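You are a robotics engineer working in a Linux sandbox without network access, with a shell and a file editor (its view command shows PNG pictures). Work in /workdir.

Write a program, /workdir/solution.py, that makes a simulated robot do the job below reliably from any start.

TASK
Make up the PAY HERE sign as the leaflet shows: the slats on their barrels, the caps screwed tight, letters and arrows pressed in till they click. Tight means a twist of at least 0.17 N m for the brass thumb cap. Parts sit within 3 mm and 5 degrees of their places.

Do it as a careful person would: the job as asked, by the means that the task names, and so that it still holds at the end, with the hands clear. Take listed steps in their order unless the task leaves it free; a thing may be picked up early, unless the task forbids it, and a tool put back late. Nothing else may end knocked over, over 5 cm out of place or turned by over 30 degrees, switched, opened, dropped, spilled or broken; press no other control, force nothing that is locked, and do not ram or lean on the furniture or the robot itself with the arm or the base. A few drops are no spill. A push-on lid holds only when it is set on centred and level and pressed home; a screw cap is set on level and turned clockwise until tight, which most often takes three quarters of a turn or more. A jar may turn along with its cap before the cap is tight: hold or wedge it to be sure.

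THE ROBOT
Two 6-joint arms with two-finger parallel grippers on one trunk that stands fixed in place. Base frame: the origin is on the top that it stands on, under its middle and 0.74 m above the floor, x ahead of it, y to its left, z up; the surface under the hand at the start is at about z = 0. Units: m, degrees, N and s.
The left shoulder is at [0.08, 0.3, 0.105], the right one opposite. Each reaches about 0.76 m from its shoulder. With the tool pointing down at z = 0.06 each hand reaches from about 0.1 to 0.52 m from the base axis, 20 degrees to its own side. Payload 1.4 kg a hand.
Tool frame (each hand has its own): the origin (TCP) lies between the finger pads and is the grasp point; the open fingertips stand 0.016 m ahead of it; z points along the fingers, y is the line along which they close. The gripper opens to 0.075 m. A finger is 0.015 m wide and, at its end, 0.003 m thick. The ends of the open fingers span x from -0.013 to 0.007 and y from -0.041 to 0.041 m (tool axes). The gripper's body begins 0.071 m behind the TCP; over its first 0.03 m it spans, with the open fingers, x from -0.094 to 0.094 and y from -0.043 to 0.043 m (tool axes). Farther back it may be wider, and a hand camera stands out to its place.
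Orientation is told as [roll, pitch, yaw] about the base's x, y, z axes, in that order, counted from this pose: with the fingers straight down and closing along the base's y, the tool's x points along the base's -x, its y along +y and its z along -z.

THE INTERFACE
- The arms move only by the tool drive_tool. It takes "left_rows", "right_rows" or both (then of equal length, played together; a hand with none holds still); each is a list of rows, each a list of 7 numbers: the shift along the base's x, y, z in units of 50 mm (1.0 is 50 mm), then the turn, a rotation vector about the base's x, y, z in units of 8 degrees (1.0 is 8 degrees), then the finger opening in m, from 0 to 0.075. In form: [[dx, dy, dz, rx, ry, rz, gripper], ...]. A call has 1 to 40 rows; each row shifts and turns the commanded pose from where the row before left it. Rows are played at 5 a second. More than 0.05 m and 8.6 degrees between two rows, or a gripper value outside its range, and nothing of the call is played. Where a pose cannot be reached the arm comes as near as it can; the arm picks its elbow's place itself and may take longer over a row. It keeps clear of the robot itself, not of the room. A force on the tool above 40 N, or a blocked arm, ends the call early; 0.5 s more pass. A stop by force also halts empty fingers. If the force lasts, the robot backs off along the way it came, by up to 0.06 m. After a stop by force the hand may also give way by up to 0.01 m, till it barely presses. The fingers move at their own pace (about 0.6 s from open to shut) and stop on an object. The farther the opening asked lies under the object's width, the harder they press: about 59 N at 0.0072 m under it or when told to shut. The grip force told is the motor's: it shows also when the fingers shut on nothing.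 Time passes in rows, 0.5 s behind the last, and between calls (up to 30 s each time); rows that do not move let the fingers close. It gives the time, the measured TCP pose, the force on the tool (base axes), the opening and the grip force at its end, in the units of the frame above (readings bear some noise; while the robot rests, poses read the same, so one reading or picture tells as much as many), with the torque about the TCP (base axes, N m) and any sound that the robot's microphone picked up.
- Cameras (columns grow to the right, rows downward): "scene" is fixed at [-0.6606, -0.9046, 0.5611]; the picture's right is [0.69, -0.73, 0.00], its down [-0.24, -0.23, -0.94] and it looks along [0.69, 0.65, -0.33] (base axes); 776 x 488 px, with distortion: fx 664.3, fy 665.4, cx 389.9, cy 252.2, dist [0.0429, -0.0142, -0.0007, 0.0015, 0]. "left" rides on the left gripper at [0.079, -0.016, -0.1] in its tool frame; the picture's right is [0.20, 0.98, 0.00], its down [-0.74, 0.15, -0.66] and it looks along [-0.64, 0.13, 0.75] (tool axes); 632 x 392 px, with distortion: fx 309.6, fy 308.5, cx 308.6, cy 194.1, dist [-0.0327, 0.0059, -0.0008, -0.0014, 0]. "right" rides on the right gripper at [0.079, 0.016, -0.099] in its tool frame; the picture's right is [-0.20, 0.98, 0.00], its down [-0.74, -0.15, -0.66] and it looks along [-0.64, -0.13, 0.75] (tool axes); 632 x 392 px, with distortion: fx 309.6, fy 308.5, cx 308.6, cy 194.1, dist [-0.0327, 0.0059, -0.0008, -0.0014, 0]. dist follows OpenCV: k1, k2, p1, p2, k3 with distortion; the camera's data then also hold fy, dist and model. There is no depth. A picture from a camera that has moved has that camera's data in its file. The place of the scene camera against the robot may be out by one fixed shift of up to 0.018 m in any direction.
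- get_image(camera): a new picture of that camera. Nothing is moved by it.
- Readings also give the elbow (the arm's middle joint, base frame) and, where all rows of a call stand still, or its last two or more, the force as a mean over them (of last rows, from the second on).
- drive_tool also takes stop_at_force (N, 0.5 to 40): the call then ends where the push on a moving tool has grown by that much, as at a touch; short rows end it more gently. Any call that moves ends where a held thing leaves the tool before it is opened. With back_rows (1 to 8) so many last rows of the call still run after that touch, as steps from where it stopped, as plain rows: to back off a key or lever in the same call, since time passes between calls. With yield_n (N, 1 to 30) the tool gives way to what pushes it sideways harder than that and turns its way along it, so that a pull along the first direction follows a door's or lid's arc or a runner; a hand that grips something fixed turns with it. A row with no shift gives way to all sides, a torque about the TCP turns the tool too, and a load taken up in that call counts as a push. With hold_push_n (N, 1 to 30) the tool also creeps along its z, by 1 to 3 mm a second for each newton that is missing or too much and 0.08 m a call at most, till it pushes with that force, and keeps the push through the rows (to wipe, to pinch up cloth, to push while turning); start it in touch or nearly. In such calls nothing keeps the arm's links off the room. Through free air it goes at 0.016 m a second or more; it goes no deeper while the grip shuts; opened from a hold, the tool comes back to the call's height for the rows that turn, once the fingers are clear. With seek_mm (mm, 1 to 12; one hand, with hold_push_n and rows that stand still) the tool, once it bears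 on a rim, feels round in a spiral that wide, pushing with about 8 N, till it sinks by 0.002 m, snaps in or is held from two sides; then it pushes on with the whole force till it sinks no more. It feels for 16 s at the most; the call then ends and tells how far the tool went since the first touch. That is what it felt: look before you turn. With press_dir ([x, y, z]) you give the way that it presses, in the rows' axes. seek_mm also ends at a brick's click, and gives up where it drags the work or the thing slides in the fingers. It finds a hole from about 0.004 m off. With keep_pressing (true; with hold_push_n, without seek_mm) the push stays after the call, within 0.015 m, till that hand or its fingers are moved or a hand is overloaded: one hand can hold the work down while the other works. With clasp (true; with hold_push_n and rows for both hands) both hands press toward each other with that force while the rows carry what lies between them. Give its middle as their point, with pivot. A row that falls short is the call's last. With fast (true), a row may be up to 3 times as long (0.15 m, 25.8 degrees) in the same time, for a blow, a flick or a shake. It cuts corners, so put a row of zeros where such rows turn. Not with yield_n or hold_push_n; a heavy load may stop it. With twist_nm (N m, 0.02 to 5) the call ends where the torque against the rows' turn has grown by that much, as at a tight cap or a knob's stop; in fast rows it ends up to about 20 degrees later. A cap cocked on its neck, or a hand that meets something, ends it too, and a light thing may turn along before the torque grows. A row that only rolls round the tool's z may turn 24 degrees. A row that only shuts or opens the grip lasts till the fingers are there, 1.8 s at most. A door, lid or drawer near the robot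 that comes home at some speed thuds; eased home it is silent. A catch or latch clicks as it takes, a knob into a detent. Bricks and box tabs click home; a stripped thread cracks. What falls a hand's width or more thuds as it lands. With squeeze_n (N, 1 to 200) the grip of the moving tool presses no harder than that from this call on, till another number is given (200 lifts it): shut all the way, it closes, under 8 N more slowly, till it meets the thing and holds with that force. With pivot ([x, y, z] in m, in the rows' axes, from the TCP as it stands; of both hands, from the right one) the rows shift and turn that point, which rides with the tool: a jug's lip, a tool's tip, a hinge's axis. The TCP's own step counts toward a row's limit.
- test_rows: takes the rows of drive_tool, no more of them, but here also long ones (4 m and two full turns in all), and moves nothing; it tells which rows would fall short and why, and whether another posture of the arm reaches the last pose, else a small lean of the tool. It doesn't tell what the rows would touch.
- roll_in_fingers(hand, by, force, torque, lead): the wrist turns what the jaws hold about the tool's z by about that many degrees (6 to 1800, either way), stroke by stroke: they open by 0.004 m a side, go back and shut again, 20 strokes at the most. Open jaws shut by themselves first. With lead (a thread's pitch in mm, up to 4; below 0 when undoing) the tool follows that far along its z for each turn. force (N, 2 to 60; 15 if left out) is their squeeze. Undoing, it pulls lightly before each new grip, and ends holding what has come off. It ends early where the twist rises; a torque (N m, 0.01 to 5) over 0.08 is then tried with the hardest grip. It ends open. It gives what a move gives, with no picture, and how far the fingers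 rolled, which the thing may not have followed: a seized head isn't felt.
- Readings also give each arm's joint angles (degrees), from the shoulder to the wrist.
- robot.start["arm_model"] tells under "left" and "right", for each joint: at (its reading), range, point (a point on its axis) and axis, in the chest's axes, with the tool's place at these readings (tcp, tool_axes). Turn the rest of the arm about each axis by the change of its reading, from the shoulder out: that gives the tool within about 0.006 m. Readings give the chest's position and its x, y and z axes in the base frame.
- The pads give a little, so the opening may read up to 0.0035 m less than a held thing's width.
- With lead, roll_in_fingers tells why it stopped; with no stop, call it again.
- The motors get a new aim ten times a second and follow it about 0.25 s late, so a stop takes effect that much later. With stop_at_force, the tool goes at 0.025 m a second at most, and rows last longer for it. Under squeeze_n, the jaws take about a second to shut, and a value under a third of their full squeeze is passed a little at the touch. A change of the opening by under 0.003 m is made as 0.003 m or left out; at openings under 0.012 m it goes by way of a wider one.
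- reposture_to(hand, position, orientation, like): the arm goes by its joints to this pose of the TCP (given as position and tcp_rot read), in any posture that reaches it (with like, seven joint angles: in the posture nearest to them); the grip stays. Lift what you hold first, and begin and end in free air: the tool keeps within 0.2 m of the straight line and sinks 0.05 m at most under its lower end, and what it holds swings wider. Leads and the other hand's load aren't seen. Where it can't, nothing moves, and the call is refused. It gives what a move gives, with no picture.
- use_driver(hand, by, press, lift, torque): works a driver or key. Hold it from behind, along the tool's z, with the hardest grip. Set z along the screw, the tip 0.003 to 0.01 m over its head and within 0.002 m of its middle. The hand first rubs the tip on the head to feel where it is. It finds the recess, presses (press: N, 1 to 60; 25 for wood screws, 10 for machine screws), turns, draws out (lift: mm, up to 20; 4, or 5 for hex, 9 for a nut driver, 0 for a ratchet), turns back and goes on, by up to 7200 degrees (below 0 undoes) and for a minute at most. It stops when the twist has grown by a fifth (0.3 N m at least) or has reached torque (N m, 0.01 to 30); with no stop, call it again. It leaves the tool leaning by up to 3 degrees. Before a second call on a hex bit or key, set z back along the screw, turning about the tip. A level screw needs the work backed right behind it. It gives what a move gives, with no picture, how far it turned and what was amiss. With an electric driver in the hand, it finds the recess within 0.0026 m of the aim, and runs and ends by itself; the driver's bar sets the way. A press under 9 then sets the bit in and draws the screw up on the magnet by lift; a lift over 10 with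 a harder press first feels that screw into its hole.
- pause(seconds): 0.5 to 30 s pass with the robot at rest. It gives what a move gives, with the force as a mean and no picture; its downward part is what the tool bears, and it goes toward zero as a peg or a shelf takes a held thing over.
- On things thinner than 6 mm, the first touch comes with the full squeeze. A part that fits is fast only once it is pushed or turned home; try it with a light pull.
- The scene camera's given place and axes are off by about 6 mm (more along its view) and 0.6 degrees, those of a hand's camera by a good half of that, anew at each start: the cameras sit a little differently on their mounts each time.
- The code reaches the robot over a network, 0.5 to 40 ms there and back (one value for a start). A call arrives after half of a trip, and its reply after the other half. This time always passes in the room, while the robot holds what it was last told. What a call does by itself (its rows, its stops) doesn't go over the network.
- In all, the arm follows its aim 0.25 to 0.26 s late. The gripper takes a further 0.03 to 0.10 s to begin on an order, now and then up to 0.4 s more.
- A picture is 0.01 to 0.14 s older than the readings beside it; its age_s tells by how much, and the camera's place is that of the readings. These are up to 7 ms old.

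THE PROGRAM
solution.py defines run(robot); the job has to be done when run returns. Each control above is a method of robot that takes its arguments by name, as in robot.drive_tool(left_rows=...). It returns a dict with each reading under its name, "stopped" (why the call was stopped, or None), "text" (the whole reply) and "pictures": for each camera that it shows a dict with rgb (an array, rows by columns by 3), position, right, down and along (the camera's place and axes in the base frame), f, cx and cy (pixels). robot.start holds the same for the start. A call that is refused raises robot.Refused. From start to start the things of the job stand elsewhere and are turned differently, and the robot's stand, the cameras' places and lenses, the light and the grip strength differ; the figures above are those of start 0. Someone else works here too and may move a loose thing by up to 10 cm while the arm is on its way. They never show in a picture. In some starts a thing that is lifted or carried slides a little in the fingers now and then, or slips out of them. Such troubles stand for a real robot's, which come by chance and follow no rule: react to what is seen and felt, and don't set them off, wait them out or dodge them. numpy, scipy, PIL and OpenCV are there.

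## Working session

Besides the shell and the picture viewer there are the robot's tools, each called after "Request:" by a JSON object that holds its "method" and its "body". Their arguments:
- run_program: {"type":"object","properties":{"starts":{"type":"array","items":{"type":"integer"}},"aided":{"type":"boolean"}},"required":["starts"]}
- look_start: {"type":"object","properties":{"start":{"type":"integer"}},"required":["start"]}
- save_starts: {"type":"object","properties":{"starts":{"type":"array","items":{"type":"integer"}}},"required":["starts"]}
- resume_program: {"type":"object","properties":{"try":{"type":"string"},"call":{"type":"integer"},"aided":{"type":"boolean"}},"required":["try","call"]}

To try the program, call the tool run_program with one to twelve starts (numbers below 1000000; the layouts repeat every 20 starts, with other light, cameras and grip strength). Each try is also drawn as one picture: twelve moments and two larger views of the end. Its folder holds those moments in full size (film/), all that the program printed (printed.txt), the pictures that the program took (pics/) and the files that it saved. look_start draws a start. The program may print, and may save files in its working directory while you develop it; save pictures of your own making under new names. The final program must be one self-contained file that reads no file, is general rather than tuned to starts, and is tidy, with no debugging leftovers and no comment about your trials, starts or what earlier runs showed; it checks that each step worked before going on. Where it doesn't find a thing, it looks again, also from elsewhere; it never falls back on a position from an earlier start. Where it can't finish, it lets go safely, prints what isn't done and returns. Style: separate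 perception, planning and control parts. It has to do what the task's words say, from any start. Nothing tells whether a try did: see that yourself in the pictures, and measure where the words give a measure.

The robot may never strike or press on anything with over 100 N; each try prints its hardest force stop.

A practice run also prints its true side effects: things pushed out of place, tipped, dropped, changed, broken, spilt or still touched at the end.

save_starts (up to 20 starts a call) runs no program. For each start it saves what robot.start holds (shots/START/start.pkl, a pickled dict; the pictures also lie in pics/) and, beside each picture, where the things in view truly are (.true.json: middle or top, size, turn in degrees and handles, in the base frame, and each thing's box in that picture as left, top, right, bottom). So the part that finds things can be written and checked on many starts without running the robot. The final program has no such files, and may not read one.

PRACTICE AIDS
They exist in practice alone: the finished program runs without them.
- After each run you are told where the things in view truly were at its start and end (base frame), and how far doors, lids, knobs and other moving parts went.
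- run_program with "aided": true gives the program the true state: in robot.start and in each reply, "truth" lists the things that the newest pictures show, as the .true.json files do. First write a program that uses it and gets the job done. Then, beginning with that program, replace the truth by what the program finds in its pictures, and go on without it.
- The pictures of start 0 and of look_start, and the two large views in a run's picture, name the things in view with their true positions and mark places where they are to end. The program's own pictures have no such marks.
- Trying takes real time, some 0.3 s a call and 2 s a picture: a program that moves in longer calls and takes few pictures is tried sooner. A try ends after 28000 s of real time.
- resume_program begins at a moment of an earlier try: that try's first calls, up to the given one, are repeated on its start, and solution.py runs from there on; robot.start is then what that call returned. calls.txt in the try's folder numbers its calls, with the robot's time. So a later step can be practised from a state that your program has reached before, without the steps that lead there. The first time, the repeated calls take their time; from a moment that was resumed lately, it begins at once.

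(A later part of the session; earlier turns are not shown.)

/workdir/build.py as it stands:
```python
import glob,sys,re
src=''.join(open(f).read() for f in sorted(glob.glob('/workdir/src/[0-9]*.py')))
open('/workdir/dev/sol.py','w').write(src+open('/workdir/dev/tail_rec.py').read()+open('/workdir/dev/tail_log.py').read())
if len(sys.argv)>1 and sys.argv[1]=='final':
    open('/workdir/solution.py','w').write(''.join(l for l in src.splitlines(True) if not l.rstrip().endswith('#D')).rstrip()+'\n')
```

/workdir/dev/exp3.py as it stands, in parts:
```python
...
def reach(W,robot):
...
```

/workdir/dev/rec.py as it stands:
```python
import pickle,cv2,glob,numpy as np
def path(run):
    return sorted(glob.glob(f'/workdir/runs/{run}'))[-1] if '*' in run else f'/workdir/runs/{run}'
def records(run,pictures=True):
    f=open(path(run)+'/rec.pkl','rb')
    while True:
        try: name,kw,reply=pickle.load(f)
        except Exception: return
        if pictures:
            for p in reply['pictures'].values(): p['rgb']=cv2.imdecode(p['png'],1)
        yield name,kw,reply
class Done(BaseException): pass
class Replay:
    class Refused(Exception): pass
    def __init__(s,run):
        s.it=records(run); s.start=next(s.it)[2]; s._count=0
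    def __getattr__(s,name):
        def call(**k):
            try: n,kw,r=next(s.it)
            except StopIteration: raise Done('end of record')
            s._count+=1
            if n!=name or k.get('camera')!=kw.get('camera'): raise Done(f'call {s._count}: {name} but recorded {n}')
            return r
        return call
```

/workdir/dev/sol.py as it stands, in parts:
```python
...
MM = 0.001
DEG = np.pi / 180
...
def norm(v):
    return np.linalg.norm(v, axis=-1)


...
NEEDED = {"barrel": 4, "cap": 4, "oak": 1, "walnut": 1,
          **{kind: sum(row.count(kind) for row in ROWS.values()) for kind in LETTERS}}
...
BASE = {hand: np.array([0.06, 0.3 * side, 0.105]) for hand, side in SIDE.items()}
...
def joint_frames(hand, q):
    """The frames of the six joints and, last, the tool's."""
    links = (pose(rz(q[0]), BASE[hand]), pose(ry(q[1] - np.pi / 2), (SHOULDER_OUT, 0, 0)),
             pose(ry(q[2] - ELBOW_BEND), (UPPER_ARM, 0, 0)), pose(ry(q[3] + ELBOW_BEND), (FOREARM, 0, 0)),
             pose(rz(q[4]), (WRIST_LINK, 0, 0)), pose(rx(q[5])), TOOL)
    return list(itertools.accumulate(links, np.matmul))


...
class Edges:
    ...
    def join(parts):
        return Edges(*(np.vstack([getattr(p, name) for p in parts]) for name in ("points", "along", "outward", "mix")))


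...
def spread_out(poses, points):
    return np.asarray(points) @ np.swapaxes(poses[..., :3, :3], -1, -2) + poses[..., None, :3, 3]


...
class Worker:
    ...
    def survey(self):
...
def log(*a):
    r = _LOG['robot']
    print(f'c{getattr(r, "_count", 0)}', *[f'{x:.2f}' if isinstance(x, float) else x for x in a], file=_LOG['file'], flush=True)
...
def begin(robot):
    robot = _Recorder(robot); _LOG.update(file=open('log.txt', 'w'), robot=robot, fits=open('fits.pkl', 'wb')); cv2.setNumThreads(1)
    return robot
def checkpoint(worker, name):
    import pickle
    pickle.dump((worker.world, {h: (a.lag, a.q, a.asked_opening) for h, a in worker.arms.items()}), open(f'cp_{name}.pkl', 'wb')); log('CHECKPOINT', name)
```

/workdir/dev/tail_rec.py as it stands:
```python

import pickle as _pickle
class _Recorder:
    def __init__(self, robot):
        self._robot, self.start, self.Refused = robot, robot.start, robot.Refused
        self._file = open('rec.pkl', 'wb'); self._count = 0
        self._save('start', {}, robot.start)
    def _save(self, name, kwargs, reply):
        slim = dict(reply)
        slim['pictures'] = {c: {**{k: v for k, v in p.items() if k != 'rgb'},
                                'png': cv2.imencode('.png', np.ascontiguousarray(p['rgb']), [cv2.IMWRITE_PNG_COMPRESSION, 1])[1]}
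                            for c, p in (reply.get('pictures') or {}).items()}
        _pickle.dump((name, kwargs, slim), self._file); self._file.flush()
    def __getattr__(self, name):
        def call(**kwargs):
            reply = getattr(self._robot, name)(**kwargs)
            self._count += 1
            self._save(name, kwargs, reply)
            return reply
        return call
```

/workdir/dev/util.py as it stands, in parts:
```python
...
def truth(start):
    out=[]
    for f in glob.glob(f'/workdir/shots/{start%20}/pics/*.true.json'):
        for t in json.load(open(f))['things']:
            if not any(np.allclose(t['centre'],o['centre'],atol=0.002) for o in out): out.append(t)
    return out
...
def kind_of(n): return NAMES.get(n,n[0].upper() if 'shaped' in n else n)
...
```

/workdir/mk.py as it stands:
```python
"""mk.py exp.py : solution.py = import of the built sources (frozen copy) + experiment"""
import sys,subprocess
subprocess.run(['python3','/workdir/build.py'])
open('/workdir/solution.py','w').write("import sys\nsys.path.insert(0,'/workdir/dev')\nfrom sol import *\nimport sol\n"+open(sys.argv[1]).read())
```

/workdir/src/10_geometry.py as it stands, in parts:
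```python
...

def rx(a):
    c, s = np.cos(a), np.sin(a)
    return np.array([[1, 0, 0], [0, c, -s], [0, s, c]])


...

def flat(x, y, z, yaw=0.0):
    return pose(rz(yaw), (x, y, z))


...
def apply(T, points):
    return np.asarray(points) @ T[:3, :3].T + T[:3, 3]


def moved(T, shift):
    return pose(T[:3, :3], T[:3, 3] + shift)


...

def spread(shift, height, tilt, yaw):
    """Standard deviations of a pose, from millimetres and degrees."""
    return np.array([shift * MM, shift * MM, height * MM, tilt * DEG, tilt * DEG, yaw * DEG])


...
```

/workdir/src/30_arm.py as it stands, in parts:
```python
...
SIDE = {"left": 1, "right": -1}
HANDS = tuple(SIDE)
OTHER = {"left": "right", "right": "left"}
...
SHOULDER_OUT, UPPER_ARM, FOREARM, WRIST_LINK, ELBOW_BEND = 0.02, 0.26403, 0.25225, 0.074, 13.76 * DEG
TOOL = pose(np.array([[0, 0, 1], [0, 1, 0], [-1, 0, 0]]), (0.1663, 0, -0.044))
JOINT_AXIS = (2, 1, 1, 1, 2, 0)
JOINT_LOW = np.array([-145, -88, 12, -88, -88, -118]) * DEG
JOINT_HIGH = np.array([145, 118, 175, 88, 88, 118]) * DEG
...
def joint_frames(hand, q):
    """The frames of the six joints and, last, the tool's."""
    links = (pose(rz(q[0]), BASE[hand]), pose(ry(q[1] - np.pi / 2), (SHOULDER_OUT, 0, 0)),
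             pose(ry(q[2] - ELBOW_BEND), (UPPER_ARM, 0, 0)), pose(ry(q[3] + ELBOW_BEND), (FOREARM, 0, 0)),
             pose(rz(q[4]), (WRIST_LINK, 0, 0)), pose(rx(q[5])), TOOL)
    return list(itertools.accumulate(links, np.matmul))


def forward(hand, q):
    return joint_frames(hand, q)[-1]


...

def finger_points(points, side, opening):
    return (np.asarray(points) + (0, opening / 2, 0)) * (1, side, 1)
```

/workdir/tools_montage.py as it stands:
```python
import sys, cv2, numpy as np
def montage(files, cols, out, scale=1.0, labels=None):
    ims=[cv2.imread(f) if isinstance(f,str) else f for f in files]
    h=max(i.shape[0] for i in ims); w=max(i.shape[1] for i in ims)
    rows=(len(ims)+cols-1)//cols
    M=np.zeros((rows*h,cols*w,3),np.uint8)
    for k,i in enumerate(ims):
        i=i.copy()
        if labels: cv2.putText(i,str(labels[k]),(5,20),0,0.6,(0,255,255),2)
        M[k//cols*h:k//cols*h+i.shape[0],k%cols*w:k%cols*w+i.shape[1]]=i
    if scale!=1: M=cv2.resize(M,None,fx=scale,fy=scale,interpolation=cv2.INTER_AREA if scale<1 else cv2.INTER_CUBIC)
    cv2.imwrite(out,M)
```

```bash
cd /workdir/dev; cat > t17.py <<'E'
from util import *
import pickle
from scipy.optimize import least_squares
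ok,bad,rows=pickle.load(open('../tmp/reach.pkl','rb'))
last=np.array([r[0] for r in rows])
ok=np.vstack([ok[::2],last])
def frames(Q): return np.array([joint_frames('left',q) for q in Q])
Fo,Fb=frames(ok),frames(bad)
def seg(p,a,b):
    a,b=np.asarray(a),np.asarray(b); d=b-a; t=np.clip(np.sum((p-a)*d,-1)/np.sum(d*d,-1),0,1); return norm(p-a-t[...,None]*d)
def box(p,c,h):
    d=np.abs(p-c)-h; return norm(np.maximum(d,0))+np.minimum(d.max(-1),0)
other=joint_frames('right',np.array([0.4,26.3,72.9,82.8,0,0])*DEG)
N=dict(bx=35,by=100,bz=67,bm=10,sr=50,sz=0,ur=50,px=0,pl=190,pr=40,fr=50,fz=35,fm=10,orad=60,j4=45,tipy=28,tipz=12,backx=-45,backy=33,backz=-30,rx0=-88,rx1=5,ry=45,rz=-75,cx=85,cy=-17,cz=-108,cr=5,wr=35)
def clear(F,x):
    v=dict(zip(N,x*MM)); globals().update({'_'+k:a for k,a in v.items()})
    pts=[(0,s*_tipy,_tipz,0) for s in(-1,1)]+[(_backx,s*_backy,_backz,0) for s in(-1,1)]+[(x,s*_ry,_rz,0) for x in(_rx0,(_rx0+_rx1)/2,_rx1) for s in(-1,0,1)]+[(_cx,_cy,_cz,_cr),(-0.044,0,-0.166,_wr),(0,0,0,_j4)]
    S=np.array(pts); P=spread_out(F[:,6],S[:,:3]); P[:,-1]=F[:,3,:3,3]
    B=BASE['left']; sh=F[:,1,None,:3,3]; el=F[:,2,None,:3,3]
    d=np.stack([box(P,B*(1,1,0),(_bx,_by,_bz))-_bm,norm(P-sh-(0,0,_sz))-_sr,seg(P,sh,el)-_ur,seg(P,(_px,0,0.05),(_px-_pl,0,0.55))-_pr,box(P,0,(_fr,_fr,_fz))-_fm,
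       np.minimum(seg(P,other[1][:3,3],other[2][:3,3])-_orad,box(P,BASE['right']*(1,1,0),(_bx,_by,_bz))-_bm)],-1)-S[:,3,None]
    return d.reshape(len(F),-1)
x0=np.array(list(N.values()),float)
keep=clear(Fo,x0).min(1)<0.04; Fo=Fo[keep]; print(len(Fo))
def res(x,soft):
    f=lambda F:-soft*np.log(np.sum(np.exp(-np.clip(clear(F,x)*1000,-60,200)/soft),1))
    return np.r_[np.maximum(0,1-f(Fo)),np.maximum(0,1+f(Fb))*1.5,(x-x0)/10]
x=x0
for soft in (2,0.5):
    x=least_squares(res,x,args=(soft,),loss='soft_l1',max_nfev=40).x
    co,cb=clear(Fo,x).min(1)*1000,clear(Fb,x).min(1)*1000
    print('false bad',np.sort(co)[:12],(co<0).sum(),'\nfalse ok',np.sort(cb)[::-1][:12],(cb>0).sum())
print({k:round(a) for k,a in zip(N,x)})
import collections; print(collections.Counter(divmod(int(i),6) for i in clear(Fb,x).argmin(1)))
for i in np.argsort(-cb)[:6]: print(np.round(bad[i]/DEG),Fb[i,6,:3,3]*1000,cb[i],divmod(clear(Fb,x)[i].argmin(),6))
for i in np.argsort(co)[:6]: print(np.round(ok[keep][i]/DEG),Fo[i,6,:3,3]*1000,co[i],divmod(clear(Fo,x)[i].argmin(),6))
E
time python3 t17.py
```

```text
1146
false bad [-9.32 -6.93 -4.88 -4.47 -4.28 -4.27 -4.18 -3.3  -3.15 -2.32 -2.32 -2.28] 35 
false ok [10.41  7.62  6.63  6.33  4.91  3.46  2.97  2.93  2.03  1.61  1.34  1.21] 28
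false bad [-9.08 -6.86 -5.51 -4.85 -4.34 -4.27 -4.05 -3.47 -3.3  -2.51 -2.4  -2.4 ] 43 
false ok [9.75 7.02 6.81 5.96 4.09 3.28 3.19 2.26 1.98 1.75 1.35 1.26] 21
{'bx': 12, 'by': 87, 'bz': 46, 'bm': 33, 'sr': 48, 'sz': 21, 'ur': 55, 'px': -3, 'pl': 214, 'pr': 53, 'fr': 53, 'fz': 62, 'fm': 0, 'orad': 63, 'j4': 76, 'tipy': 28, 'tipz': -2, 'backx': -42, 'backy': 31, 'backz': -30, 'rx0': -88, 'rx1': 7, 'ry': 46, 'rz': -65, 'cx': 75, 'cy': -18, 'cz': -144, 'cr': 19, 'wr': 35}
Counter({(13, 2): 41, (1, 0): 27, (12, 1): 17, (0, 0): 17, (4, 3): 14, (10, 1): 11, (13, 3): 10, (12, 2): 8, (15, 3): 7, (6, 3): 6, (0, 2): 6, (10, 2): 6, (7, 1): 6, (9, 1): 5, (1, 2): 5, (15, 5): 4, (9, 2): 4, (0, 3): 4, (0, 4): 3, (1, 4): 3, (6, 2): 3, (6, 1): 3, (5, 3): 3, (7, 2): 2, (1, 3): 2, (3, 5): 2, (4, 1): 2, (11, 1): 1, (2, 3): 1, (12, 0): 1, (2, 2): 1, (4, 2): 1, (2, 4): 1, (12, 3): 1, (13, 1): 1, (3, 2): 1, (7, 0): 1, (3, 0): 1, (7, 3): 1, (6, 5): 1, (0, 5): 1, (1, 5): 1, (10, 0): 1})
[-30. -16. 137.  75. -12. -39.] [111.49 200.19  71.76] 9.749215736619327 (np.int64(12), np.int64(2))
[-107.   44.   65.   75.   24.   79.] [  33.75 -142.74   62.55] 7.017073905850116 (np.int64(15), np.int64(3))
[-47. -29. 139.  71.   0. -51.] [110.97 195.21  69.87] 6.809297466910391 (np.int64(12), np.int64(1))
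[-35. -16. 137.  76. -10. -33.] [100.78 206.47  71.4 ] 5.95979519358316 (np.int64(12), np.int64(2))
[-38. -36. 139.  79.   0. -71.] [109.04 208.8   83.18] 4.090594829317423 (np.int64(12), np.int64(1))
[-48. -13. 136.  58.   0.  -1.] [159.24 189.97  40.62] 3.279680934641909 (np.int64(13), np.int64(2))
[-98.  -8. 125.  64.   0.  95.] [72.08 66.18 71.61] -9.081354413918802 (np.int64(6), np.int64(3))
[-78.  51.  48.  81.   0. -37.] [ 122.77 -137.23   49.59] -6.856750389301183 (np.int64(15), np.int64(5))
[-12. -30. 145.  66.   0. -25.] [143.51 262.64  45.37] -5.51412236423432 (np.int64(12), np.int64(2))
[ 46. -36. 149.  43. -19.  37.] [204.06 408.41  42.55] -4.854522102478265 (np.int64(13), np.int64(2))
[-79.  21.  99.  59. -11. -98.] [ 58.09 -75.09  49.99] -4.338948850128952 (np.int64(1), np.int64(4))
[ 58.  -4. 136.  64.   9.  30.] [ 82.19 428.54  34.36] -4.273702586155184 (np.int64(0), np.int64(0))
real	0m25.210s
user	0m30.654s
sys	0m0.124s
```

```bash
cd /workdir; python3 - <<'E'
import re
p='src/10_geometry.py'; s=open(p).read()
a=s.index('def rx(a):'); b=s.index('def flat(')
s=s[:a]+'''def about(axis, angle):
    """The rotation about the x, y or z axis (0, 1 or 2), for an angle or an array of them."""
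    i, j = (axis + 1) % 3, (axis + 2) % 3
    R = np.zeros(np.shape(angle) + (3, 3))
    R[..., axis, axis] = 1
    R[..., i, i] = R[..., j, j] = np.cos(angle)
    R[..., j, i] = np.sin(angle)
    R[..., i, j] = -R[..., j, i]
    return R


rx, ry, rz = (functools.partial(about, axis) for axis in range(3))


def pose(rotation=None, position=(0, 0, 0)):
    rotation = np.eye(3) if rotation is None else rotation
    T = np.zeros(rotation.shape[:-2] + (4, 4))
    T[..., :3, :3], T[..., :3, 3], T[..., 3, 3] = rotation, position, 1
    return T


'''+s[b:]
s=s.replace('''    return np.asarray(points) @ T[:3, :3].T + T[:3, 3]
''','''    """Points carried by a pose; with an array of poses, one cloud for each."""
    shift = T[:3, 3] if T.ndim == 2 else T[..., None, :3, 3]
    return np.asarray(points) @ np.swapaxes(T[..., :3, :3], -1, -2) + shift
''')
s=s.replace("    return pose(T[:3, :3], T[:3, 3] + shift)","    return pose(T[..., :3, :3], T[..., :3, 3] + shift)")
s=s.replace('''def spread(shift''','''def to_line(points, start, end):
    """The distance of points from a stretch of line."""
    way, offset = np.subtract(end, start), points - start
    share = np.clip(np.sum(offset * way, axis=-1) / np.sum(way * way, axis=-1), 0, 1)
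    return norm(offset - share[..., None] * way)


def to_box(points, middle, half):
    """The distance of points from an upright box; negative inside."""
    beyond = np.abs(points - middle) - half
    return norm(np.maximum(beyond, 0)) + np.minimum(beyond.max(axis=-1), 0)


def spread(shift''')
open(p,'w').write(s)
p='src/30_arm.py'; s=open(p).read()
s=s.replace('''    """The frames of the six joints and, last, the tool's."""
''','''    """The frames of the six joints and, last, the tool's; q may be an array of readings."""
    q = np.moveaxis(q, -1, 0)
''')
s=s.replace("JOINT_AXIS = (2, 1, 1, 1, 2, 0)\n","")
s=s.replace('''def finger_points(''','''def body_room(hand, q, opening, load=()):
    """How much nearer the hand and the points of its load may come to the robot's own body."""
    frames = joint_frames(hand, q)
    y = opening / 2
    balls = np.array([(0, side * (y + 0.003), -0.002, 0) for side in (-1, 1)]
                     + [(-0.042, side * (y + 0.006), -0.03, 0) for side in (-1, 1)]
                     + [(x, side * 0.046, -0.065, 0) for x in (-0.088, -0.04, 0.007) for side in (-1, 0, 1)]
                     + [(0.075, -0.018 * SIDE[hand], -0.144, 0.019), (-0.044, 0, -0.166, 0.035)]
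                     + [(*point, -0.004) for point in load])
    points = np.concatenate([apply(frames[-1], balls[:, :3]), frames[3][..., None, :3, 3]], axis=-2)
    shoulder, elbow = (frame[..., None, :3, 3] for frame in frames[1:3])
    other = BASE[OTHER[hand]]
    room = [to_box(points, base * (1, 1, 0), (0.012, 0.087, 0.046)) - 0.033 for base in BASE.values()]
    room += [norm(points - shoulder - (0, 0, 0.021)) - 0.048, to_line(points, shoulder, elbow) - 0.055,
             to_line(points, other, other + (0, 0, UPPER_ARM)) - 0.063,
             to_line(points, (-0.003, 0, 0.05), (-0.217, 0, 0.55)) - 0.053, to_box(points, 0, (0.053, 0.053, 0.062))]
    return np.min(np.min(room, axis=0) - np.r_[balls[:, 3], 0.076], axis=-1)


def finger_points(''')
open(p,'w').write(s)
E
grep -n "JOINT_AXIS\|spread_out" -r src | head; python3 build.py; cd dev; python3 - <<'E'
from util import *
import pickle,time
ok,bad,rows=pickle.load(open('../tmp/reach.pkl','rb'))
t=time.time(); co,cb=body_room('left',ok,0.05)*1000,body_room('left',bad,0.05)*1000; print(time.time()-t)
print(np.sort(co)[:30],np.sort(cb)[::-1][:30])
t=time.time()
for q in ok[:1000]: forward('left',q)
print(time.time()-t)
for s in range(20):
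    T=truth(s); print(s,len(T),' '.join(f"{kind_of(t['name'])}({t['centre'][0]:.2f},{t['centre'][1]:.2f})" for t in T if kind_of(t['name']) in NEEDED and (t['centre'][0]<0.17 or min(norm(np.array(t['centre'][:2])-BASE[h][:2]) for h in HANDS)>0.5 or min(norm(np.array(t['centre'][:2])-BASE[h][:2]) for h in HANDS)<0.16)))
E
```

```text
src/60_planning.py:91:def spread_out(poses, points):
src/60_planning.py:115:                cost[fits, k] += obstacles.crowding(spread_out(tools[fits, k], gripper_points(hand, grasp.opening)))
src/60_planning.py:145:            underside = spread_out(poses, skin(part.kind))
src/60_planning.py:193:            return obstacles.room(spread_out(poses, points), 2)
0.05185198783874512
[-11.45 -10.66 -10.3   -9.43  -8.44  -8.38  -6.83  -6.24  -5.8   -5.51  -5.48  -5.23  -4.09  -3.84  -3.64  -3.6   -3.59  -3.55  -3.22  -3.02  -2.89  -2.76  -2.62  -2.57  -2.05  -2.04  -2.01  -1.83  -1.65  -1.55] [36.61  9.61  6.62  6.6   6.54  5.9   3.66  2.78  2.75  2.75  2.64  2.03  1.7   1.61  1.35  1.26  1.12  0.59  0.48  0.33  0.12  0.1   0.09  0.03 -0.07 -0.12 -0.26 -0.33 -0.38 -0.41]
0.04339003562927246
0 16 barrel(0.59,-0.32) barrel(0.13,-0.10) cap(0.63,-0.29) arrow(0.09,0.04) R(0.18,0.35)
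1 16 barrel(0.11,-0.06) barrel(0.19,-0.24) cap(0.14,-0.12) cap(0.09,0.06) P(0.53,0.66) A(0.50,0.56) arrow(0.17,0.45) H(0.15,0.65)
2 16 barrel(0.13,-0.01) barrel(0.20,-0.23) P(0.51,0.62) A(0.14,0.64) arrow(0.44,0.70) R(0.08,0.50)
3 16 cap(0.03,-0.46) cap(0.14,-0.27) arrow(0.13,0.07) H(0.13,0.21)
4 16 cap(0.05,-0.12) arrow(0.48,0.61) A(0.12,0.59) arrow(0.55,0.45)
5 16 cap(0.16,0.11) cap(0.12,-0.18) cap(0.49,0.04) arrow(0.41,0.66) P(0.16,0.56)
6 16 cap(0.63,-0.30) arrow(0.14,0.26) A(0.13,0.08) arrow(0.19,0.35)
7 16 barrel(0.12,-0.17) P(0.54,0.58) arrow(0.12,0.49)
8 16 barrel(0.15,-0.10) cap(0.15,-0.15) arrow(0.12,0.03) arrow(0.14,0.36) H(0.49,0.03)
9 16 cap(0.14,-0.22) A(0.05,0.69) arrow(0.13,0.45) H(0.06,0.43) E(0.44,0.67)
10 16 arrow(0.15,0.19) H(0.16,0.25)
11 16 barrel(0.59,-0.10) cap(0.13,-0.02) arrow(0.53,0.58) P(0.49,0.68) H(0.07,0.61)
12 16 barrel(0.15,-0.19) cap(0.15,0.22) A(0.35,0.76) arrow(0.44,0.67) H(0.04,0.50)
13 16 arrow(0.17,0.30)
14 16 barrel(0.06,0.05) cap(0.16,-0.26) arrow(0.12,0.47) P(0.54,0.60) arrow(0.18,0.24) H(0.06,0.46)
15 16 barrel(0.02,-0.13) barrel(0.51,-0.06) cap(0.11,0.01) A(0.59,0.48) arrow(0.47,0.65) H(0.36,0.71)
16 16 Y(0.16,0.48) arrow(0.59,0.20) H(0.12,0.01)
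17 16 arrow(0.54,0.59) A(0.15,0.46)
18 16 cap(0.17,-0.16) P(0.52,0.58) A(0.60,0.42) arrow(0.18,0.28) H(0.15,0.50)
19 16 barrel(0.17,-0.32) cap(0.15,-0.24) cap(0.62,-0.29) arrow(0.20,0.38) A(0.16,0.17) arrow(0.19,0.30) H(0.13,0.38)
```

```bash
cd /workdir; cat > dev/exp4.py <<'E'
def run(robot):
    robot=begin(robot); W=Worker(robot); W.survey(); checkpoint(W,'0')
    log([(p.kind,round(p.quality,2)) for p in W.world.loose])
E
python3 mk.py dev/exp4.py; cat dev/t5.py
```

```text
from util import *
import time,pickle
for s in eval(sys.argv[1]):
    V=[v for v in load_views(f'007_start{s}')]; w=World(); t=time.time(); w.set_out(V); G=gauge(w,s); line=f'{s} {time.time()-t:.0f}s plate {yaw_of(w.estimator.poses["plate"])/DEG:.0f}'
    pickle.dump(w,open(f'../tmp/w{s}.pkl','wb'))
    for k,n in NEEDED.items():
        if k in SLATS: continue
        P=[p for p in w.loose if p.kind==k]; line+=f' | {k}'+(f' **{len(P)}/{n}**' if len(P)!=n else '')
        for p in P:
            T=G@p.pose; c=apply(T,(0,0,-HEIGHT[k]/2)); tr=[t for t in truth(s) if kind_of(t['name'])==k and norm(t['centre'][:2]-c[:2])<0.02]
            line+=f' {p.quality:.2f}'+((f'({norm(tr[0]["centre"]-c)*1000:.0f}'+(f',{wrap(yaw_of(T)-tr[0]["yaw"]*DEG)/DEG:.0f}°' if k in LETTERS else '')+(f',t{tilt_of(T)/DEG:.0f}/{tr[0]["tilt"]}' if k in LEAN else '')+')') if tr else (f'@{c[:2]}' if len(P)!=n else '(?)'))
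    print(line,flush=True)
```

Request:
{"method": "run_program", "body": {"starts": [10,11,13,14,15,16,17,18,19,12]}}

```text
start 10: the program ran to its end; ended at 62 s after 52 calls; force stops 0; side effects: none; picture: runs/011_start10/film.png
truly, at the start (base frame, m): brass barrel middle [0.49, -0.213, 0.01], turned 58.0 degrees; brass barrel middle [0.35, -0.338, 0.01], turned 32.0 degrees; brass barrel middle [0.241, -0.533, 0.01], turned 55.0 degrees; brass barrel middle [0.475, -0.344, 0.01], turned -57.0 degrees; oak slat middle [0.387, 0.18, 0.006], turned 1.0 degrees; walnut slat middle [0.38, -0.276, 0.006], turned 0.0 degrees; brass thumb cap middle [0.431, -0.397, 0.007], turned 123.0 degrees; brass thumb cap middle [0.527, -0.336, 0.007], turned 18.0 degrees; brass thumb cap middle [0.278, -0.339, 0.007], turned -106.0 degrees; brass thumb cap middle [0.369, -0.456, 0.007], turned -27.0 degrees; red arrow middle [0.196, 0.461, 0.01], turned -161.0 degrees; p-shaped letter middle [0.501, 0.393, 0.01], turned -65.0 degrees; a-shaped letter middle [0.27, 0.326, 0.014], turned -90.0 degrees; y-shaped letter middle [0.461, 0.089, 0.009], turned 150.0 degrees; red arrow middle [0.153, 0.187, 0.01], turned -34.0 degrees; h-shaped letter middle [0.156, 0.247, 0.01], turned 89.0 degrees
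truly, at the end (base frame, m): brass barrel middle [0.35, -0.338, 0.01], turned 32.0 degrees; brass barrel middle [0.241, -0.533, 0.01], turned 55.0 degrees; brass barrel middle [0.475, -0.344, 0.01], turned -57.0 degrees; oak slat middle [0.387, 0.18, 0.006], turned 1.0 degrees; walnut slat middle [0.38, -0.276, 0.006], turned 0.0 degrees; brass thumb cap middle [0.431, -0.397, 0.007], turned 123.0 degrees; brass thumb cap middle [0.527, -0.336, 0.007], turned 18.0 degrees; brass thumb cap middle [0.278, -0.339, 0.007], turned -106.0 degrees; brass thumb cap middle [0.369, -0.456, 0.007], turned -27.0 degrees; red arrow middle [0.196, 0.461, 0.01], turned -161.0 degrees; p-shaped letter middle [0.501, 0.393, 0.01], turned -65.0 degrees; a-shaped letter middle [0.27, 0.326, 0.014], turned -90.0 degrees; red arrow middle [0.153, 0.187, 0.01], turned -34.0 degrees; h-shaped letter middle [0.156, 0.247, 0.01], turned 89.0 degrees; e-shaped letter middle [0.532, 0.26, 0.01], turned -112.0 degrees; letter holder middle [0.345, 0.326, 0.006], turned -90.0 degrees

start 11: the program ran to its end; ended at 62 s after 52 calls; force stops 0; side effects: none; picture: runs/011_start11/film.png
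truly, at the start (base frame, m): brass barrel middle [0.313, -0.258, 0.01], turned 57.0 degrees; brass barrel middle [0.382, -0.293, 0.01], turned 123.0 degrees; brass barrel middle [0.429, -0.235, 0.01], turned 26.0 degrees; brass barrel middle [0.587, -0.105, 0.01], turned 118.0 degrees; oak slat middle [0.38, 0.376, 0.006], turned 0.0 degrees; walnut slat middle [0.369, -0.129, 0.006], turned 5.0 degrees; brass thumb cap middle [0.204, -0.213, 0.007], turned -148.0 degrees; brass thumb cap middle [0.381, -0.217, 0.007], turned 156.0 degrees; brass thumb cap middle [0.322, -0.204, 0.007], turned -168.0 degrees; brass thumb cap middle [0.128, -0.023, 0.007], turned 138.0 degrees; red arrow middle [0.532, 0.576, 0.01], turned -44.0 degrees; p-shaped letter middle [0.492, 0.684, 0.01], turned 155.0 degrees; a-shaped letter middle [0.185, 0.421, 0.009], turned -109.0 degrees; y-shaped letter middle [0.515, 0.496, 0.009], turned 48.0 degrees; red arrow middle [0.27, 0.586, 0.014], turned -90.0 degrees; h-shaped letter middle [0.075, 0.612, 0.01], turned 101.0 degrees
truly, at the end (base frame, m): brass barrel middle [0.313, -0.258, 0.01], turned 57.0 degrees; brass barrel middle [0.587, -0.105, 0.01], turned 118.0 degrees; oak slat middle [0.38, 0.376, 0.006], turned 0.0 degrees; walnut slat middle [0.369, -0.129, 0.006], turned 5.0 degrees; brass thumb cap middle [0.204, -0.213, 0.007], turned -148.0 degrees; brass thumb cap middle [0.128, -0.023, 0.007], turned 138.0 degrees; red arrow middle [0.532, 0.576, 0.01], turned -44.0 degrees; p-shaped letter middle [0.492, 0.684, 0.01], turned 155.0 degrees; a-shaped letter middle [0.185, 0.421, 0.009], turned -109.0 degrees; y-shaped letter middle [0.515, 0.496, 0.009], turned 48.0 degrees; red arrow middle [0.27, 0.586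, 0.014], turned -90.0 degrees; h-shaped letter middle [0.075, 0.612, 0.01], turned 101.0 degrees; e-shaped letter middle [0.42, 0.526, 0.014], turned -90.0 degrees; r-shaped letter middle [0.173, 0.565, 0.01], turned -169.0 degrees; e-shaped letter middle [0.302, 0.665, 0.01], turned -100.0 degrees; letter holder middle [0.345, 0.526, 0.006], turned -90.0 degrees

start 13: the program ran to its end; ended at 62 s after 52 calls; force stops 0; side effects: none; picture: runs/011_start13/film.png
truly, at the start (base frame, m): brass barrel middle [0.486, -0.352, 0.01], turned 114.0 degrees; brass barrel middle [0.448, -0.179, 0.01], turned -177.0 degrees; brass barrel middle [0.447, -0.072, 0.01], turned 109.0 degrees; brass barrel middle [0.337, -0.359, 0.01], turned -51.0 degrees; oak slat middle [0.297, 0.178, 0.006], turned 0.0 degrees; walnut slat middle [0.376, -0.271, 0.006], turned -4.0 degrees; brass thumb cap middle [0.505, -0.132, 0.007], turned 118.0 degrees; brass thumb cap middle [0.227, -0.403, 0.007], turned 8.0 degrees; brass thumb cap middle [0.34, -0.427, 0.007], turned 85.0 degrees; red arrow middle [0.167, 0.301, 0.01], turned 84.0 degrees; p-shaped letter middle [0.306, 0.456, 0.01], turned -120.0 degrees; a-shaped letter middle [0.172, 0.036, 0.009], turned -178.0 degrees; y-shaped letter middle [0.456, 0.051, 0.009], turned 88.0 degrees; red arrow middle [0.487, 0.46, 0.01], turned -119.0 degrees; h-shaped letter middle [0.27, 0.266, 0.014], turned -90.0 degrees; e-shaped letter middle [0.503, 0.379, 0.01], turned -90.0 degrees
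truly, at the end (base frame, m): brass barrel middle [0.448, -0.179, 0.01], turned -177.0 degrees; brass barrel middle [0.447, -0.072, 0.01], turned 109.0 degrees; brass barrel middle [0.337, -0.359, 0.01], turned -51.0 degrees; oak slat middle [0.297, 0.178, 0.006], turned 0.0 degrees; walnut slat middle [0.376, -0.271, 0.006], turned -4.0 degrees; brass thumb cap middle [0.505, -0.132, 0.007], turned 118.0 degrees; brass thumb cap middle [0.227, -0.403, 0.007], turned 8.0 degrees; brass thumb cap middle [0.34, -0.427, 0.007], turned 85.0 degrees; red arrow middle [0.167, 0.301, 0.01], turned 84.0 degrees; p-shaped letter middle [0.306, 0.456, 0.01], turned -120.0 degrees; a-shaped letter middle [0.172, 0.036, 0.009], turned -178.0 degrees; red arrow middle [0.487, 0.46, 0.01], turned -119.0 degrees; h-shaped letter middle [0.27, 0.266, 0.014], turned -90.0 degrees; e-shaped letter middle [0.503, 0.379, 0.01], turned -90.0 degrees; r-shaped letter middle [0.532, 0.286, 0.01], turned 26.0 degrees; e-shaped letter middle [0.345, 0.326, 0.014], turned -90.0 degrees

start 14: the program ran to its end; ended at 62 s after 52 calls; force stops 0; side effects: none; picture: runs/011_start14/film.png
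truly, at the start (base frame, m): brass barrel middle [0.061, 0.053, 0.01], turned 11.0 degrees; brass barrel middle [0.384, -0.296, 0.01], turned 9.0 degrees; brass barrel middle [0.363, -0.179, 0.01], turned -101.0 degrees; brass barrel middle [0.47, 0.112, 0.01], turned 66.0 degrees; oak slat middle [0.38, 0.376, 0.006], turned 0.0 degrees; walnut slat middle [0.37, -0.091, 0.006], turned -4.0 degrees; brass thumb cap middle [0.526, -0.179, 0.007], turned 12.0 degrees; brass thumb cap middle [0.272, -0.275, 0.007], turned 108.0 degrees; brass thumb cap middle [0.396, -0.228, 0.007], turned 24.0 degrees; brass thumb cap middle [0.159, -0.255, 0.007], turned 109.0 degrees; red arrow middle [0.124, 0.472, 0.01], turned -8.0 degrees; p-shaped letter middle [0.535, 0.602, 0.01], turned 135.0 degrees; a-shaped letter middle [0.27, 0.526, 0.014], turned -90.0 degrees; y-shaped letter middle [0.498, 0.447, 0.009], turned 3.0 degrees; red arrow middle [0.182, 0.236, 0.01], turned 97.0 degrees; h-shaped letter middle [0.062, 0.456, 0.01], turned 31.0 degrees
truly, at the end (base frame, m): brass barrel middle [0.061, 0.053, 0.01], turned 11.0 degrees; oak slat middle [0.38, 0.376, 0.006], turned 0.0 degrees; walnut slat middle [0.37, -0.091, 0.006], turned -4.0 degrees; brass thumb cap middle [0.526, -0.179, 0.007], turned 12.0 degrees; brass thumb cap middle [0.272, -0.275, 0.007], turned 108.0 degrees; brass thumb cap middle [0.396, -0.228, 0.007], turned 24.0 degrees; brass thumb cap middle [0.159, -0.255, 0.007], turned 109.0 degrees; red arrow middle [0.124, 0.472, 0.01], turned -8.0 degrees; p-shaped letter middle [0.535, 0.602, 0.01], turned 135.0 degrees; a-shaped letter middle [0.27, 0.526, 0.014], turned -90.0 degrees; y-shaped letter middle [0.498, 0.447, 0.009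], turned 3.0 degrees; red arrow middle [0.182, 0.236, 0.01], turned 97.0 degrees; h-shaped letter middle [0.062, 0.456, 0.01], turned 31.0 degrees; e-shaped letter middle [0.384, 0.681, 0.01], turned 167.0 degrees; r-shaped letter middle [0.14, 0.678, 0.01], turned 142.0 degrees; e-shaped letter middle [0.52, 0.505, 0.01], turned 165.0 degrees

start 15: the program ran to its end; ended at 62 s after 52 calls; force stops 0; side effects: none; picture: runs/011_start15/film.png
truly, at the start (base frame, m): brass barrel middle [0.421, 0.131, 0.01], turned 81.0 degrees; brass barrel middle [0.024, -0.13, 0.01], turned -177.0 degrees; brass barrel middle [0.507, -0.064, 0.01], turned 105.0 degrees; brass barrel middle [0.319, -0.252, 0.01], turned 120.0 degrees; oak slat middle [0.279, 0.437, 0.006], turned -3.0 degrees; walnut slat middle [0.315, -0.053, 0.006], turned 5.0 degrees; brass thumb cap middle [0.107, 0.008, 0.007], turned -79.0 degrees; brass thumb cap middle [0.407, -0.234, 0.007], turned -124.0 degrees; brass thumb cap middle [0.356, -0.339, 0.007], turned 115.0 degrees; brass thumb cap middle [0.343, -0.174, 0.007], turned 22.0 degrees; red arrow middle [0.295, 0.516, 0.014], turned -90.0 degrees; p-shaped letter middle [0.37, 0.636, 0.014], turned -90.0 degrees; a-shaped letter middle [0.587, 0.481, 0.009], turned -107.0 degrees; y-shaped letter middle [0.37, 0.516, 0.014], turned -90.0 degrees; red arrow middle [0.468, 0.646, 0.01], turned -89.0 degrees; h-shaped letter middle [0.36, 0.713, 0.01], turned 7.0 degrees
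truly, at the end (base frame, m): brass barrel middle [0.421, 0.131, 0.01], turned 81.0 degrees; brass barrel middle [0.024, -0.13, 0.01], turned -177.0 degrees; brass barrel middle [0.507, -0.064, 0.01], turned 105.0 degrees; brass barrel middle [0.319, -0.252, 0.01], turned 120.0 degrees; oak slat middle [0.279, 0.437, 0.006], turned -3.0 degrees; walnut slat middle [0.315, -0.053, 0.006], turned 5.0 degrees; brass thumb cap middle [0.107, 0.008, 0.007], turned -79.0 degrees; brass thumb cap middle [0.407, -0.234, 0.007], turned -124.0 degrees; brass thumb cap middle [0.343, -0.174, 0.007], turned 22.0 degrees; red arrow middle [0.295, 0.516, 0.014], turned -90.0 degrees; p-shaped letter middle [0.37, 0.636, 0.014], turned -90.0 degrees; a-shaped letter middle [0.587, 0.481, 0.009], turned -107.0 degrees; y-shaped letter middle [0.37, 0.516, 0.014], turned -90.0 degrees; red arrow middle [0.468, 0.646, 0.01], turned -89.0 degrees; h-shaped letter middle [0.36, 0.713, 0.01], turned 7.0 degrees; e-shaped letter middle [0.038, 0.462, 0.01], turned -69.0 degrees

start 16: the program ran to its end; ended at 62 s after 52 calls; force stops 0; side effects: none; picture: runs/011_start16/film.png
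truly, at the start (base frame, m): brass barrel middle [0.428, -0.163, 0.01], turned 14.0 degrees; brass barrel middle [0.461, -0.502, 0.01], turned -76.0 degrees; brass barrel middle [0.456, -0.065, 0.01], turned -4.0 degrees; brass barrel middle [0.406, -0.256, 0.01], turned -23.0 degrees; oak slat middle [0.387, 0.171, 0.006], turned -1.0 degrees; walnut slat middle [0.324, -0.332, 0.006], turned -4.0 degrees; brass thumb cap middle [0.492, -0.154, 0.007], turned 167.0 degrees; brass thumb cap middle [0.361, -0.407, 0.007], turned 162.0 degrees; brass thumb cap middle [0.418, -0.409, 0.007], turned 12.0 degrees; brass thumb cap middle [0.284, -0.504, 0.007], turned -87.0 degrees; red arrow middle [0.496, 0.074, 0.01], turned -4.0 degrees; p-shaped letter middle [0.488, 0.413, 0.01], turned -7.0 degrees; a-shaped letter middle [0.324, 0.472, 0.009], turned -38.0 degrees; y-shaped letter middle [0.162, 0.476, 0.009], turned 73.0 degrees; red arrow middle [0.593, 0.201, 0.01], turned -157.0 degrees; h-shaped letter middle [0.121, 0.015, 0.01], turned 24.0 degrees
truly, at the end (base frame, m): brass barrel middle [0.461, -0.502, 0.01], turned -76.0 degrees; brass barrel middle [0.406, -0.256, 0.01], turned -23.0 degrees; oak slat middle [0.387, 0.171, 0.006], turned -1.0 degrees; walnut slat middle [0.324, -0.332, 0.006], turned -4.0 degrees; brass thumb cap middle [0.492, -0.154, 0.007], turned 167.0 degrees; brass thumb cap middle [0.361, -0.407, 0.007], turned 162.0 degrees; brass thumb cap middle [0.418, -0.409, 0.007], turned 12.0 degrees; brass thumb cap middle [0.284, -0.504, 0.007], turned -87.0 degrees; p-shaped letter middle [0.488, 0.413, 0.01], turned -7.0 degrees; a-shaped letter middle [0.324, 0.472, 0.009], turned -38.0 degrees; y-shaped letter middle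 [0.162, 0.476, 0.009], turned 73.0 degrees; e-shaped letter middle [0.096, 0.174, 0.01], turned -150.0 degrees; r-shaped letter middle [0.16, 0.388, 0.01], turned -20.0 degrees; e-shaped letter middle [0.476, 0.0, 0.01], turned 23.0 degrees; letter holder middle [0.345, 0.326, 0.006], turned -90.0 degrees

start 17: the program ran to its end; ended at 62 s after 52 calls; force stops 0; side effects: none; picture: runs/011_start17/film.png
truly, at the start (base frame, m): brass barrel middle [0.442, 0.037, 0.01], turned 142.0 degrees; brass barrel middle [0.335, -0.189, 0.01], turned 63.0 degrees; brass barrel middle [0.24, -0.231, 0.01], turned 48.0 degrees; brass barrel middle [0.473, -0.14, 0.01], turned -26.0 degrees; oak slat middle [0.38, 0.376, 0.006], turned 0.0 degrees; walnut slat middle [0.336, -0.076, 0.006], turned -2.0 degrees; brass thumb cap middle [0.296, -0.238, 0.007], turned -179.0 degrees; brass thumb cap middle [0.269, -0.323, 0.007], turned -76.0 degrees; brass thumb cap middle [0.428, -0.233, 0.007], turned -17.0 degrees; brass thumb cap middle [0.177, 0.046, 0.007], turned -72.0 degrees; red arrow middle [0.536, 0.589, 0.01], turned 22.0 degrees; p-shaped letter middle [0.406, 0.578, 0.014], turned -88.0 degrees; a-shaped letter middle [0.154, 0.46, 0.009], turned -30.0 degrees; red arrow middle [0.296, 0.683, 0.01], turned -17.0 degrees; h-shaped letter middle [0.26, 0.452, 0.014], turned -88.0 degrees; e-shaped letter middle [0.452, 0.249, 0.01], turned 64.0 degrees
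truly, at the end (base frame, m): brass barrel middle [0.442, 0.037, 0.01], turned 142.0 degrees; brass barrel middle [0.24, -0.231, 0.01], turned 48.0 degrees; brass barrel middle [0.473, -0.14, 0.01], turned -26.0 degrees; oak slat middle [0.38, 0.376, 0.006], turned 0.0 degrees; walnut slat middle [0.336, -0.076, 0.006], turned -2.0 degrees; brass thumb cap middle [0.296, -0.238, 0.007], turned -179.0 degrees; brass thumb cap middle [0.269, -0.323, 0.007], turned -76.0 degrees; brass thumb cap middle [0.177, 0.046, 0.007], turned -72.0 degrees; red arrow middle [0.536, 0.589, 0.01], turned 22.0 degrees; p-shaped letter middle [0.406, 0.578, 0.014], turned -88.0 degrees; a-shaped letter middle [0.154, 0.46, 0.009], turned -30.0 degrees; y-shaped letter middle [0.62, 0.422, 0.009], turned -20.0 degrees; red arrow middle [0.296, 0.683, 0.01], turned -17.0 degrees; h-shaped letter middle [0.26, 0.452, 0.014], turned -88.0 degrees; r-shaped letter middle [0.331, 0.574, 0.014], turned -88.0 degrees; e-shaped letter middle [0.333, 0.515, 0.014], turned -88.0 degrees

start 18: the program ran to its end; ended at 62 s after 52 calls; force stops 0; side effects: none; picture: runs/011_start18/film.png
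truly, at the start (base frame, m): brass barrel middle [0.441, 0.17, 0.01], turned 21.0 degrees; brass barrel middle [0.531, -0.174, 0.01], turned -90.0 degrees; brass barrel middle [0.251, -0.308, 0.01], turned -31.0 degrees; brass barrel middle [0.406, -0.223, 0.01], turned 13.0 degrees; oak slat middle [0.38, 0.376, 0.006], turned 0.0 degrees; walnut slat middle [0.332, -0.06, 0.006], turned 0.0 degrees; brass thumb cap middle [0.49, -0.121, 0.007], turned 116.0 degrees; brass thumb cap middle [0.166, -0.16, 0.007], turned -23.0 degrees; brass thumb cap middle [0.451, 0.095, 0.007], turned 138.0 degrees; red arrow middle [0.36, 0.462, 0.014], turned -89.0 degrees; p-shaped letter middle [0.522, 0.579, 0.01], turned -59.0 degrees; a-shaped letter middle [0.597, 0.421, 0.009], turned 92.0 degrees; y-shaped letter middle [0.248, 0.672, 0.009], turned -64.0 degrees; red arrow middle [0.181, 0.282, 0.01], turned -153.0 degrees; h-shaped letter middle [0.153, 0.498, 0.01], turned -140.0 degrees; e-shaped letter middle [0.434, 0.523, 0.014], turned -89.0 degrees
truly, at the end (base frame, m): brass barrel middle [0.441, 0.17, 0.01], turned 21.0 degrees; brass barrel middle [0.531, -0.174, 0.01], turned -90.0 degrees; brass barrel middle [0.251, -0.308, 0.01], turned -31.0 degrees; brass barrel middle [0.406, -0.223, 0.01], turned 13.0 degrees; oak slat middle [0.38, 0.376, 0.006], turned 0.0 degrees; walnut slat middle [0.332, -0.06, 0.006], turned 0.0 degrees; brass thumb cap middle [0.166, -0.16, 0.007], turned -23.0 degrees; brass thumb cap middle [0.451, 0.095, 0.007], turned 138.0 degrees; red arrow middle [0.36, 0.462, 0.014], turned -89.0 degrees; p-shaped letter middle [0.522, 0.579, 0.01], turned -59.0 degrees; a-shaped letter middle [0.597, 0.421, 0.009], turned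 92.0 degrees; y-shaped letter middle [0.248, 0.672, 0.009], turned -64.0 degrees; red arrow middle [0.181, 0.282, 0.01], turned -153.0 degrees; h-shaped letter middle [0.153, 0.498, 0.01], turned -140.0 degrees; e-shaped letter middle [0.434, 0.523, 0.014], turned -89.0 degrees; r-shaped letter middle [0.358, 0.582, 0.014], turned -89.0 degrees

start 19: the program ran to its end; ended at 62 s after 52 calls; force stops 0; side effects: none; picture: runs/011_start19/film.png
truly, at the start (base frame, m): brass barrel middle [0.439, -0.03, 0.01], turned 69.0 degrees; brass barrel middle [0.365, -0.451, 0.01], turned 40.0 degrees; brass barrel middle [0.171, -0.32, 0.01], turned 176.0 degrees; brass barrel middle [0.544, -0.383, 0.01], turned 4.0 degrees; oak slat middle [0.38, 0.176, 0.006], turned 0.0 degrees; walnut slat middle [0.356, -0.279, 0.006], turned 0.0 degrees; brass thumb cap middle [0.22, -0.526, 0.007], turned -144.0 degrees; brass thumb cap middle [0.153, -0.243, 0.007], turned -16.0 degrees; brass thumb cap middle [0.424, -0.359, 0.007], turned -6.0 degrees; brass thumb cap middle [0.618, -0.293, 0.007], turned 2.0 degrees; red arrow middle [0.198, 0.376, 0.01], turned 3.0 degrees; p-shaped letter middle [0.525, 0.293, 0.01], turned 74.0 degrees; a-shaped letter middle [0.157, 0.173, 0.009], turned -168.0 degrees; y-shaped letter middle [0.285, 0.452, 0.009], turned 109.0 degrees; red arrow middle [0.188, 0.305, 0.01], turned -87.0 degrees; h-shaped letter middle [0.128, 0.378, 0.01], turned -7.0 degrees
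truly, at the end (base frame, m): brass barrel middle [0.365, -0.451, 0.01], turned 40.0 degrees; brass barrel middle [0.171, -0.32, 0.01], turned 176.0 degrees; brass barrel middle [0.544, -0.383, 0.01], turned 4.0 degrees; oak slat middle [0.38, 0.176, 0.006], turned 0.0 degrees; walnut slat middle [0.356, -0.279, 0.006], turned 0.0 degrees; brass thumb cap middle [0.22, -0.526, 0.007], turned -144.0 degrees; brass thumb cap middle [0.153, -0.243, 0.007], turned -16.0 degrees; brass thumb cap middle [0.424, -0.359, 0.007], turned -6.0 degrees; brass thumb cap middle [0.618, -0.293, 0.007], turned 2.0 degrees; red arrow middle [0.198, 0.376, 0.01], turned 3.0 degrees; p-shaped letter middle [0.525, 0.293, 0.01], turned 74.0 degrees; a-shaped letter middle [0.157, 0.173, 0.009], turned -168.0 degrees; red arrow middle [0.188, 0.305, 0.01], turned -87.0 degrees; h-shaped letter middle [0.128, 0.378, 0.01], turned -7.0 degrees; e-shaped letter middle [0.494, 0.025, 0.01], turned -128.0 degrees; e-shaped letter middle [0.345, 0.326, 0.014], turned -90.0 degrees

start 12: the program ran to its end; ended at 62 s after 52 calls; force stops 0; side effects: none; picture: runs/011_start12/film.png
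truly, at the start (base frame, m): brass barrel middle [0.148, -0.194, 0.01], turned -49.0 degrees; brass barrel middle [0.414, -0.308, 0.01], turned -72.0 degrees; brass barrel middle [0.459, -0.151, 0.01], turned 38.0 degrees; brass barrel middle [0.283, -0.295, 0.01], turned -79.0 degrees; oak slat middle [0.276, 0.433, 0.006], turned 1.0 degrees; walnut slat middle [0.316, -0.047, 0.006], turned -176.0 degrees; brass thumb cap middle [0.149, 0.217, 0.007], turned 8.0 degrees; brass thumb cap middle [0.368, -0.201, 0.007], turned 140.0 degrees; brass thumb cap middle [0.221, -0.172, 0.007], turned -55.0 degrees; brass thumb cap middle [0.388, -0.118, 0.007], turned -124.0 degrees; red arrow middle [0.29, 0.517, 0.014], turned -89.0 degrees; p-shaped letter middle [0.427, 0.347, 0.01], turned 157.0 degrees; a-shaped letter middle [0.354, 0.76, 0.009], turned -111.0 degrees; y-shaped letter middle [0.475, 0.543, 0.009], turned 112.0 degrees; red arrow middle [0.442, 0.67, 0.01], turned -102.0 degrees; h-shaped letter middle [0.044, 0.5, 0.01], turned 34.0 degrees
truly, at the end (base frame, m): brass barrel middle [0.148, -0.194, 0.01], turned -49.0 degrees; brass barrel middle [0.414, -0.308, 0.01], turned -72.0 degrees; brass barrel middle [0.459, -0.151, 0.01], turned 38.0 degrees; brass barrel middle [0.283, -0.295, 0.01], turned -79.0 degrees; oak slat middle [0.276, 0.433, 0.006], turned 1.0 degrees; walnut slat middle [0.316, -0.047, 0.006], turned -176.0 degrees; brass thumb cap middle [0.149, 0.217, 0.007], turned 8.0 degrees; brass thumb cap middle [0.368, -0.201, 0.007], turned 140.0 degrees; brass thumb cap middle [0.221, -0.172, 0.007], turned -55.0 degrees; red arrow middle [0.29, 0.517, 0.014], turned -89.0 degrees; p-shaped letter middle [0.427, 0.347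, 0.01], turned 157.0 degrees; a-shaped letter middle [0.354, 0.76, 0.009], turned -111.0 degrees; y-shaped letter middle [0.475, 0.543, 0.009], turned 112.0 degrees; red arrow middle [0.442, 0.67, 0.01], turned -102.0 degrees; h-shaped letter middle [0.044, 0.5, 0.01], turned 34.0 degrees; e-shaped letter middle [0.444, 0.607, 0.01], turned -87.0 degrees
```

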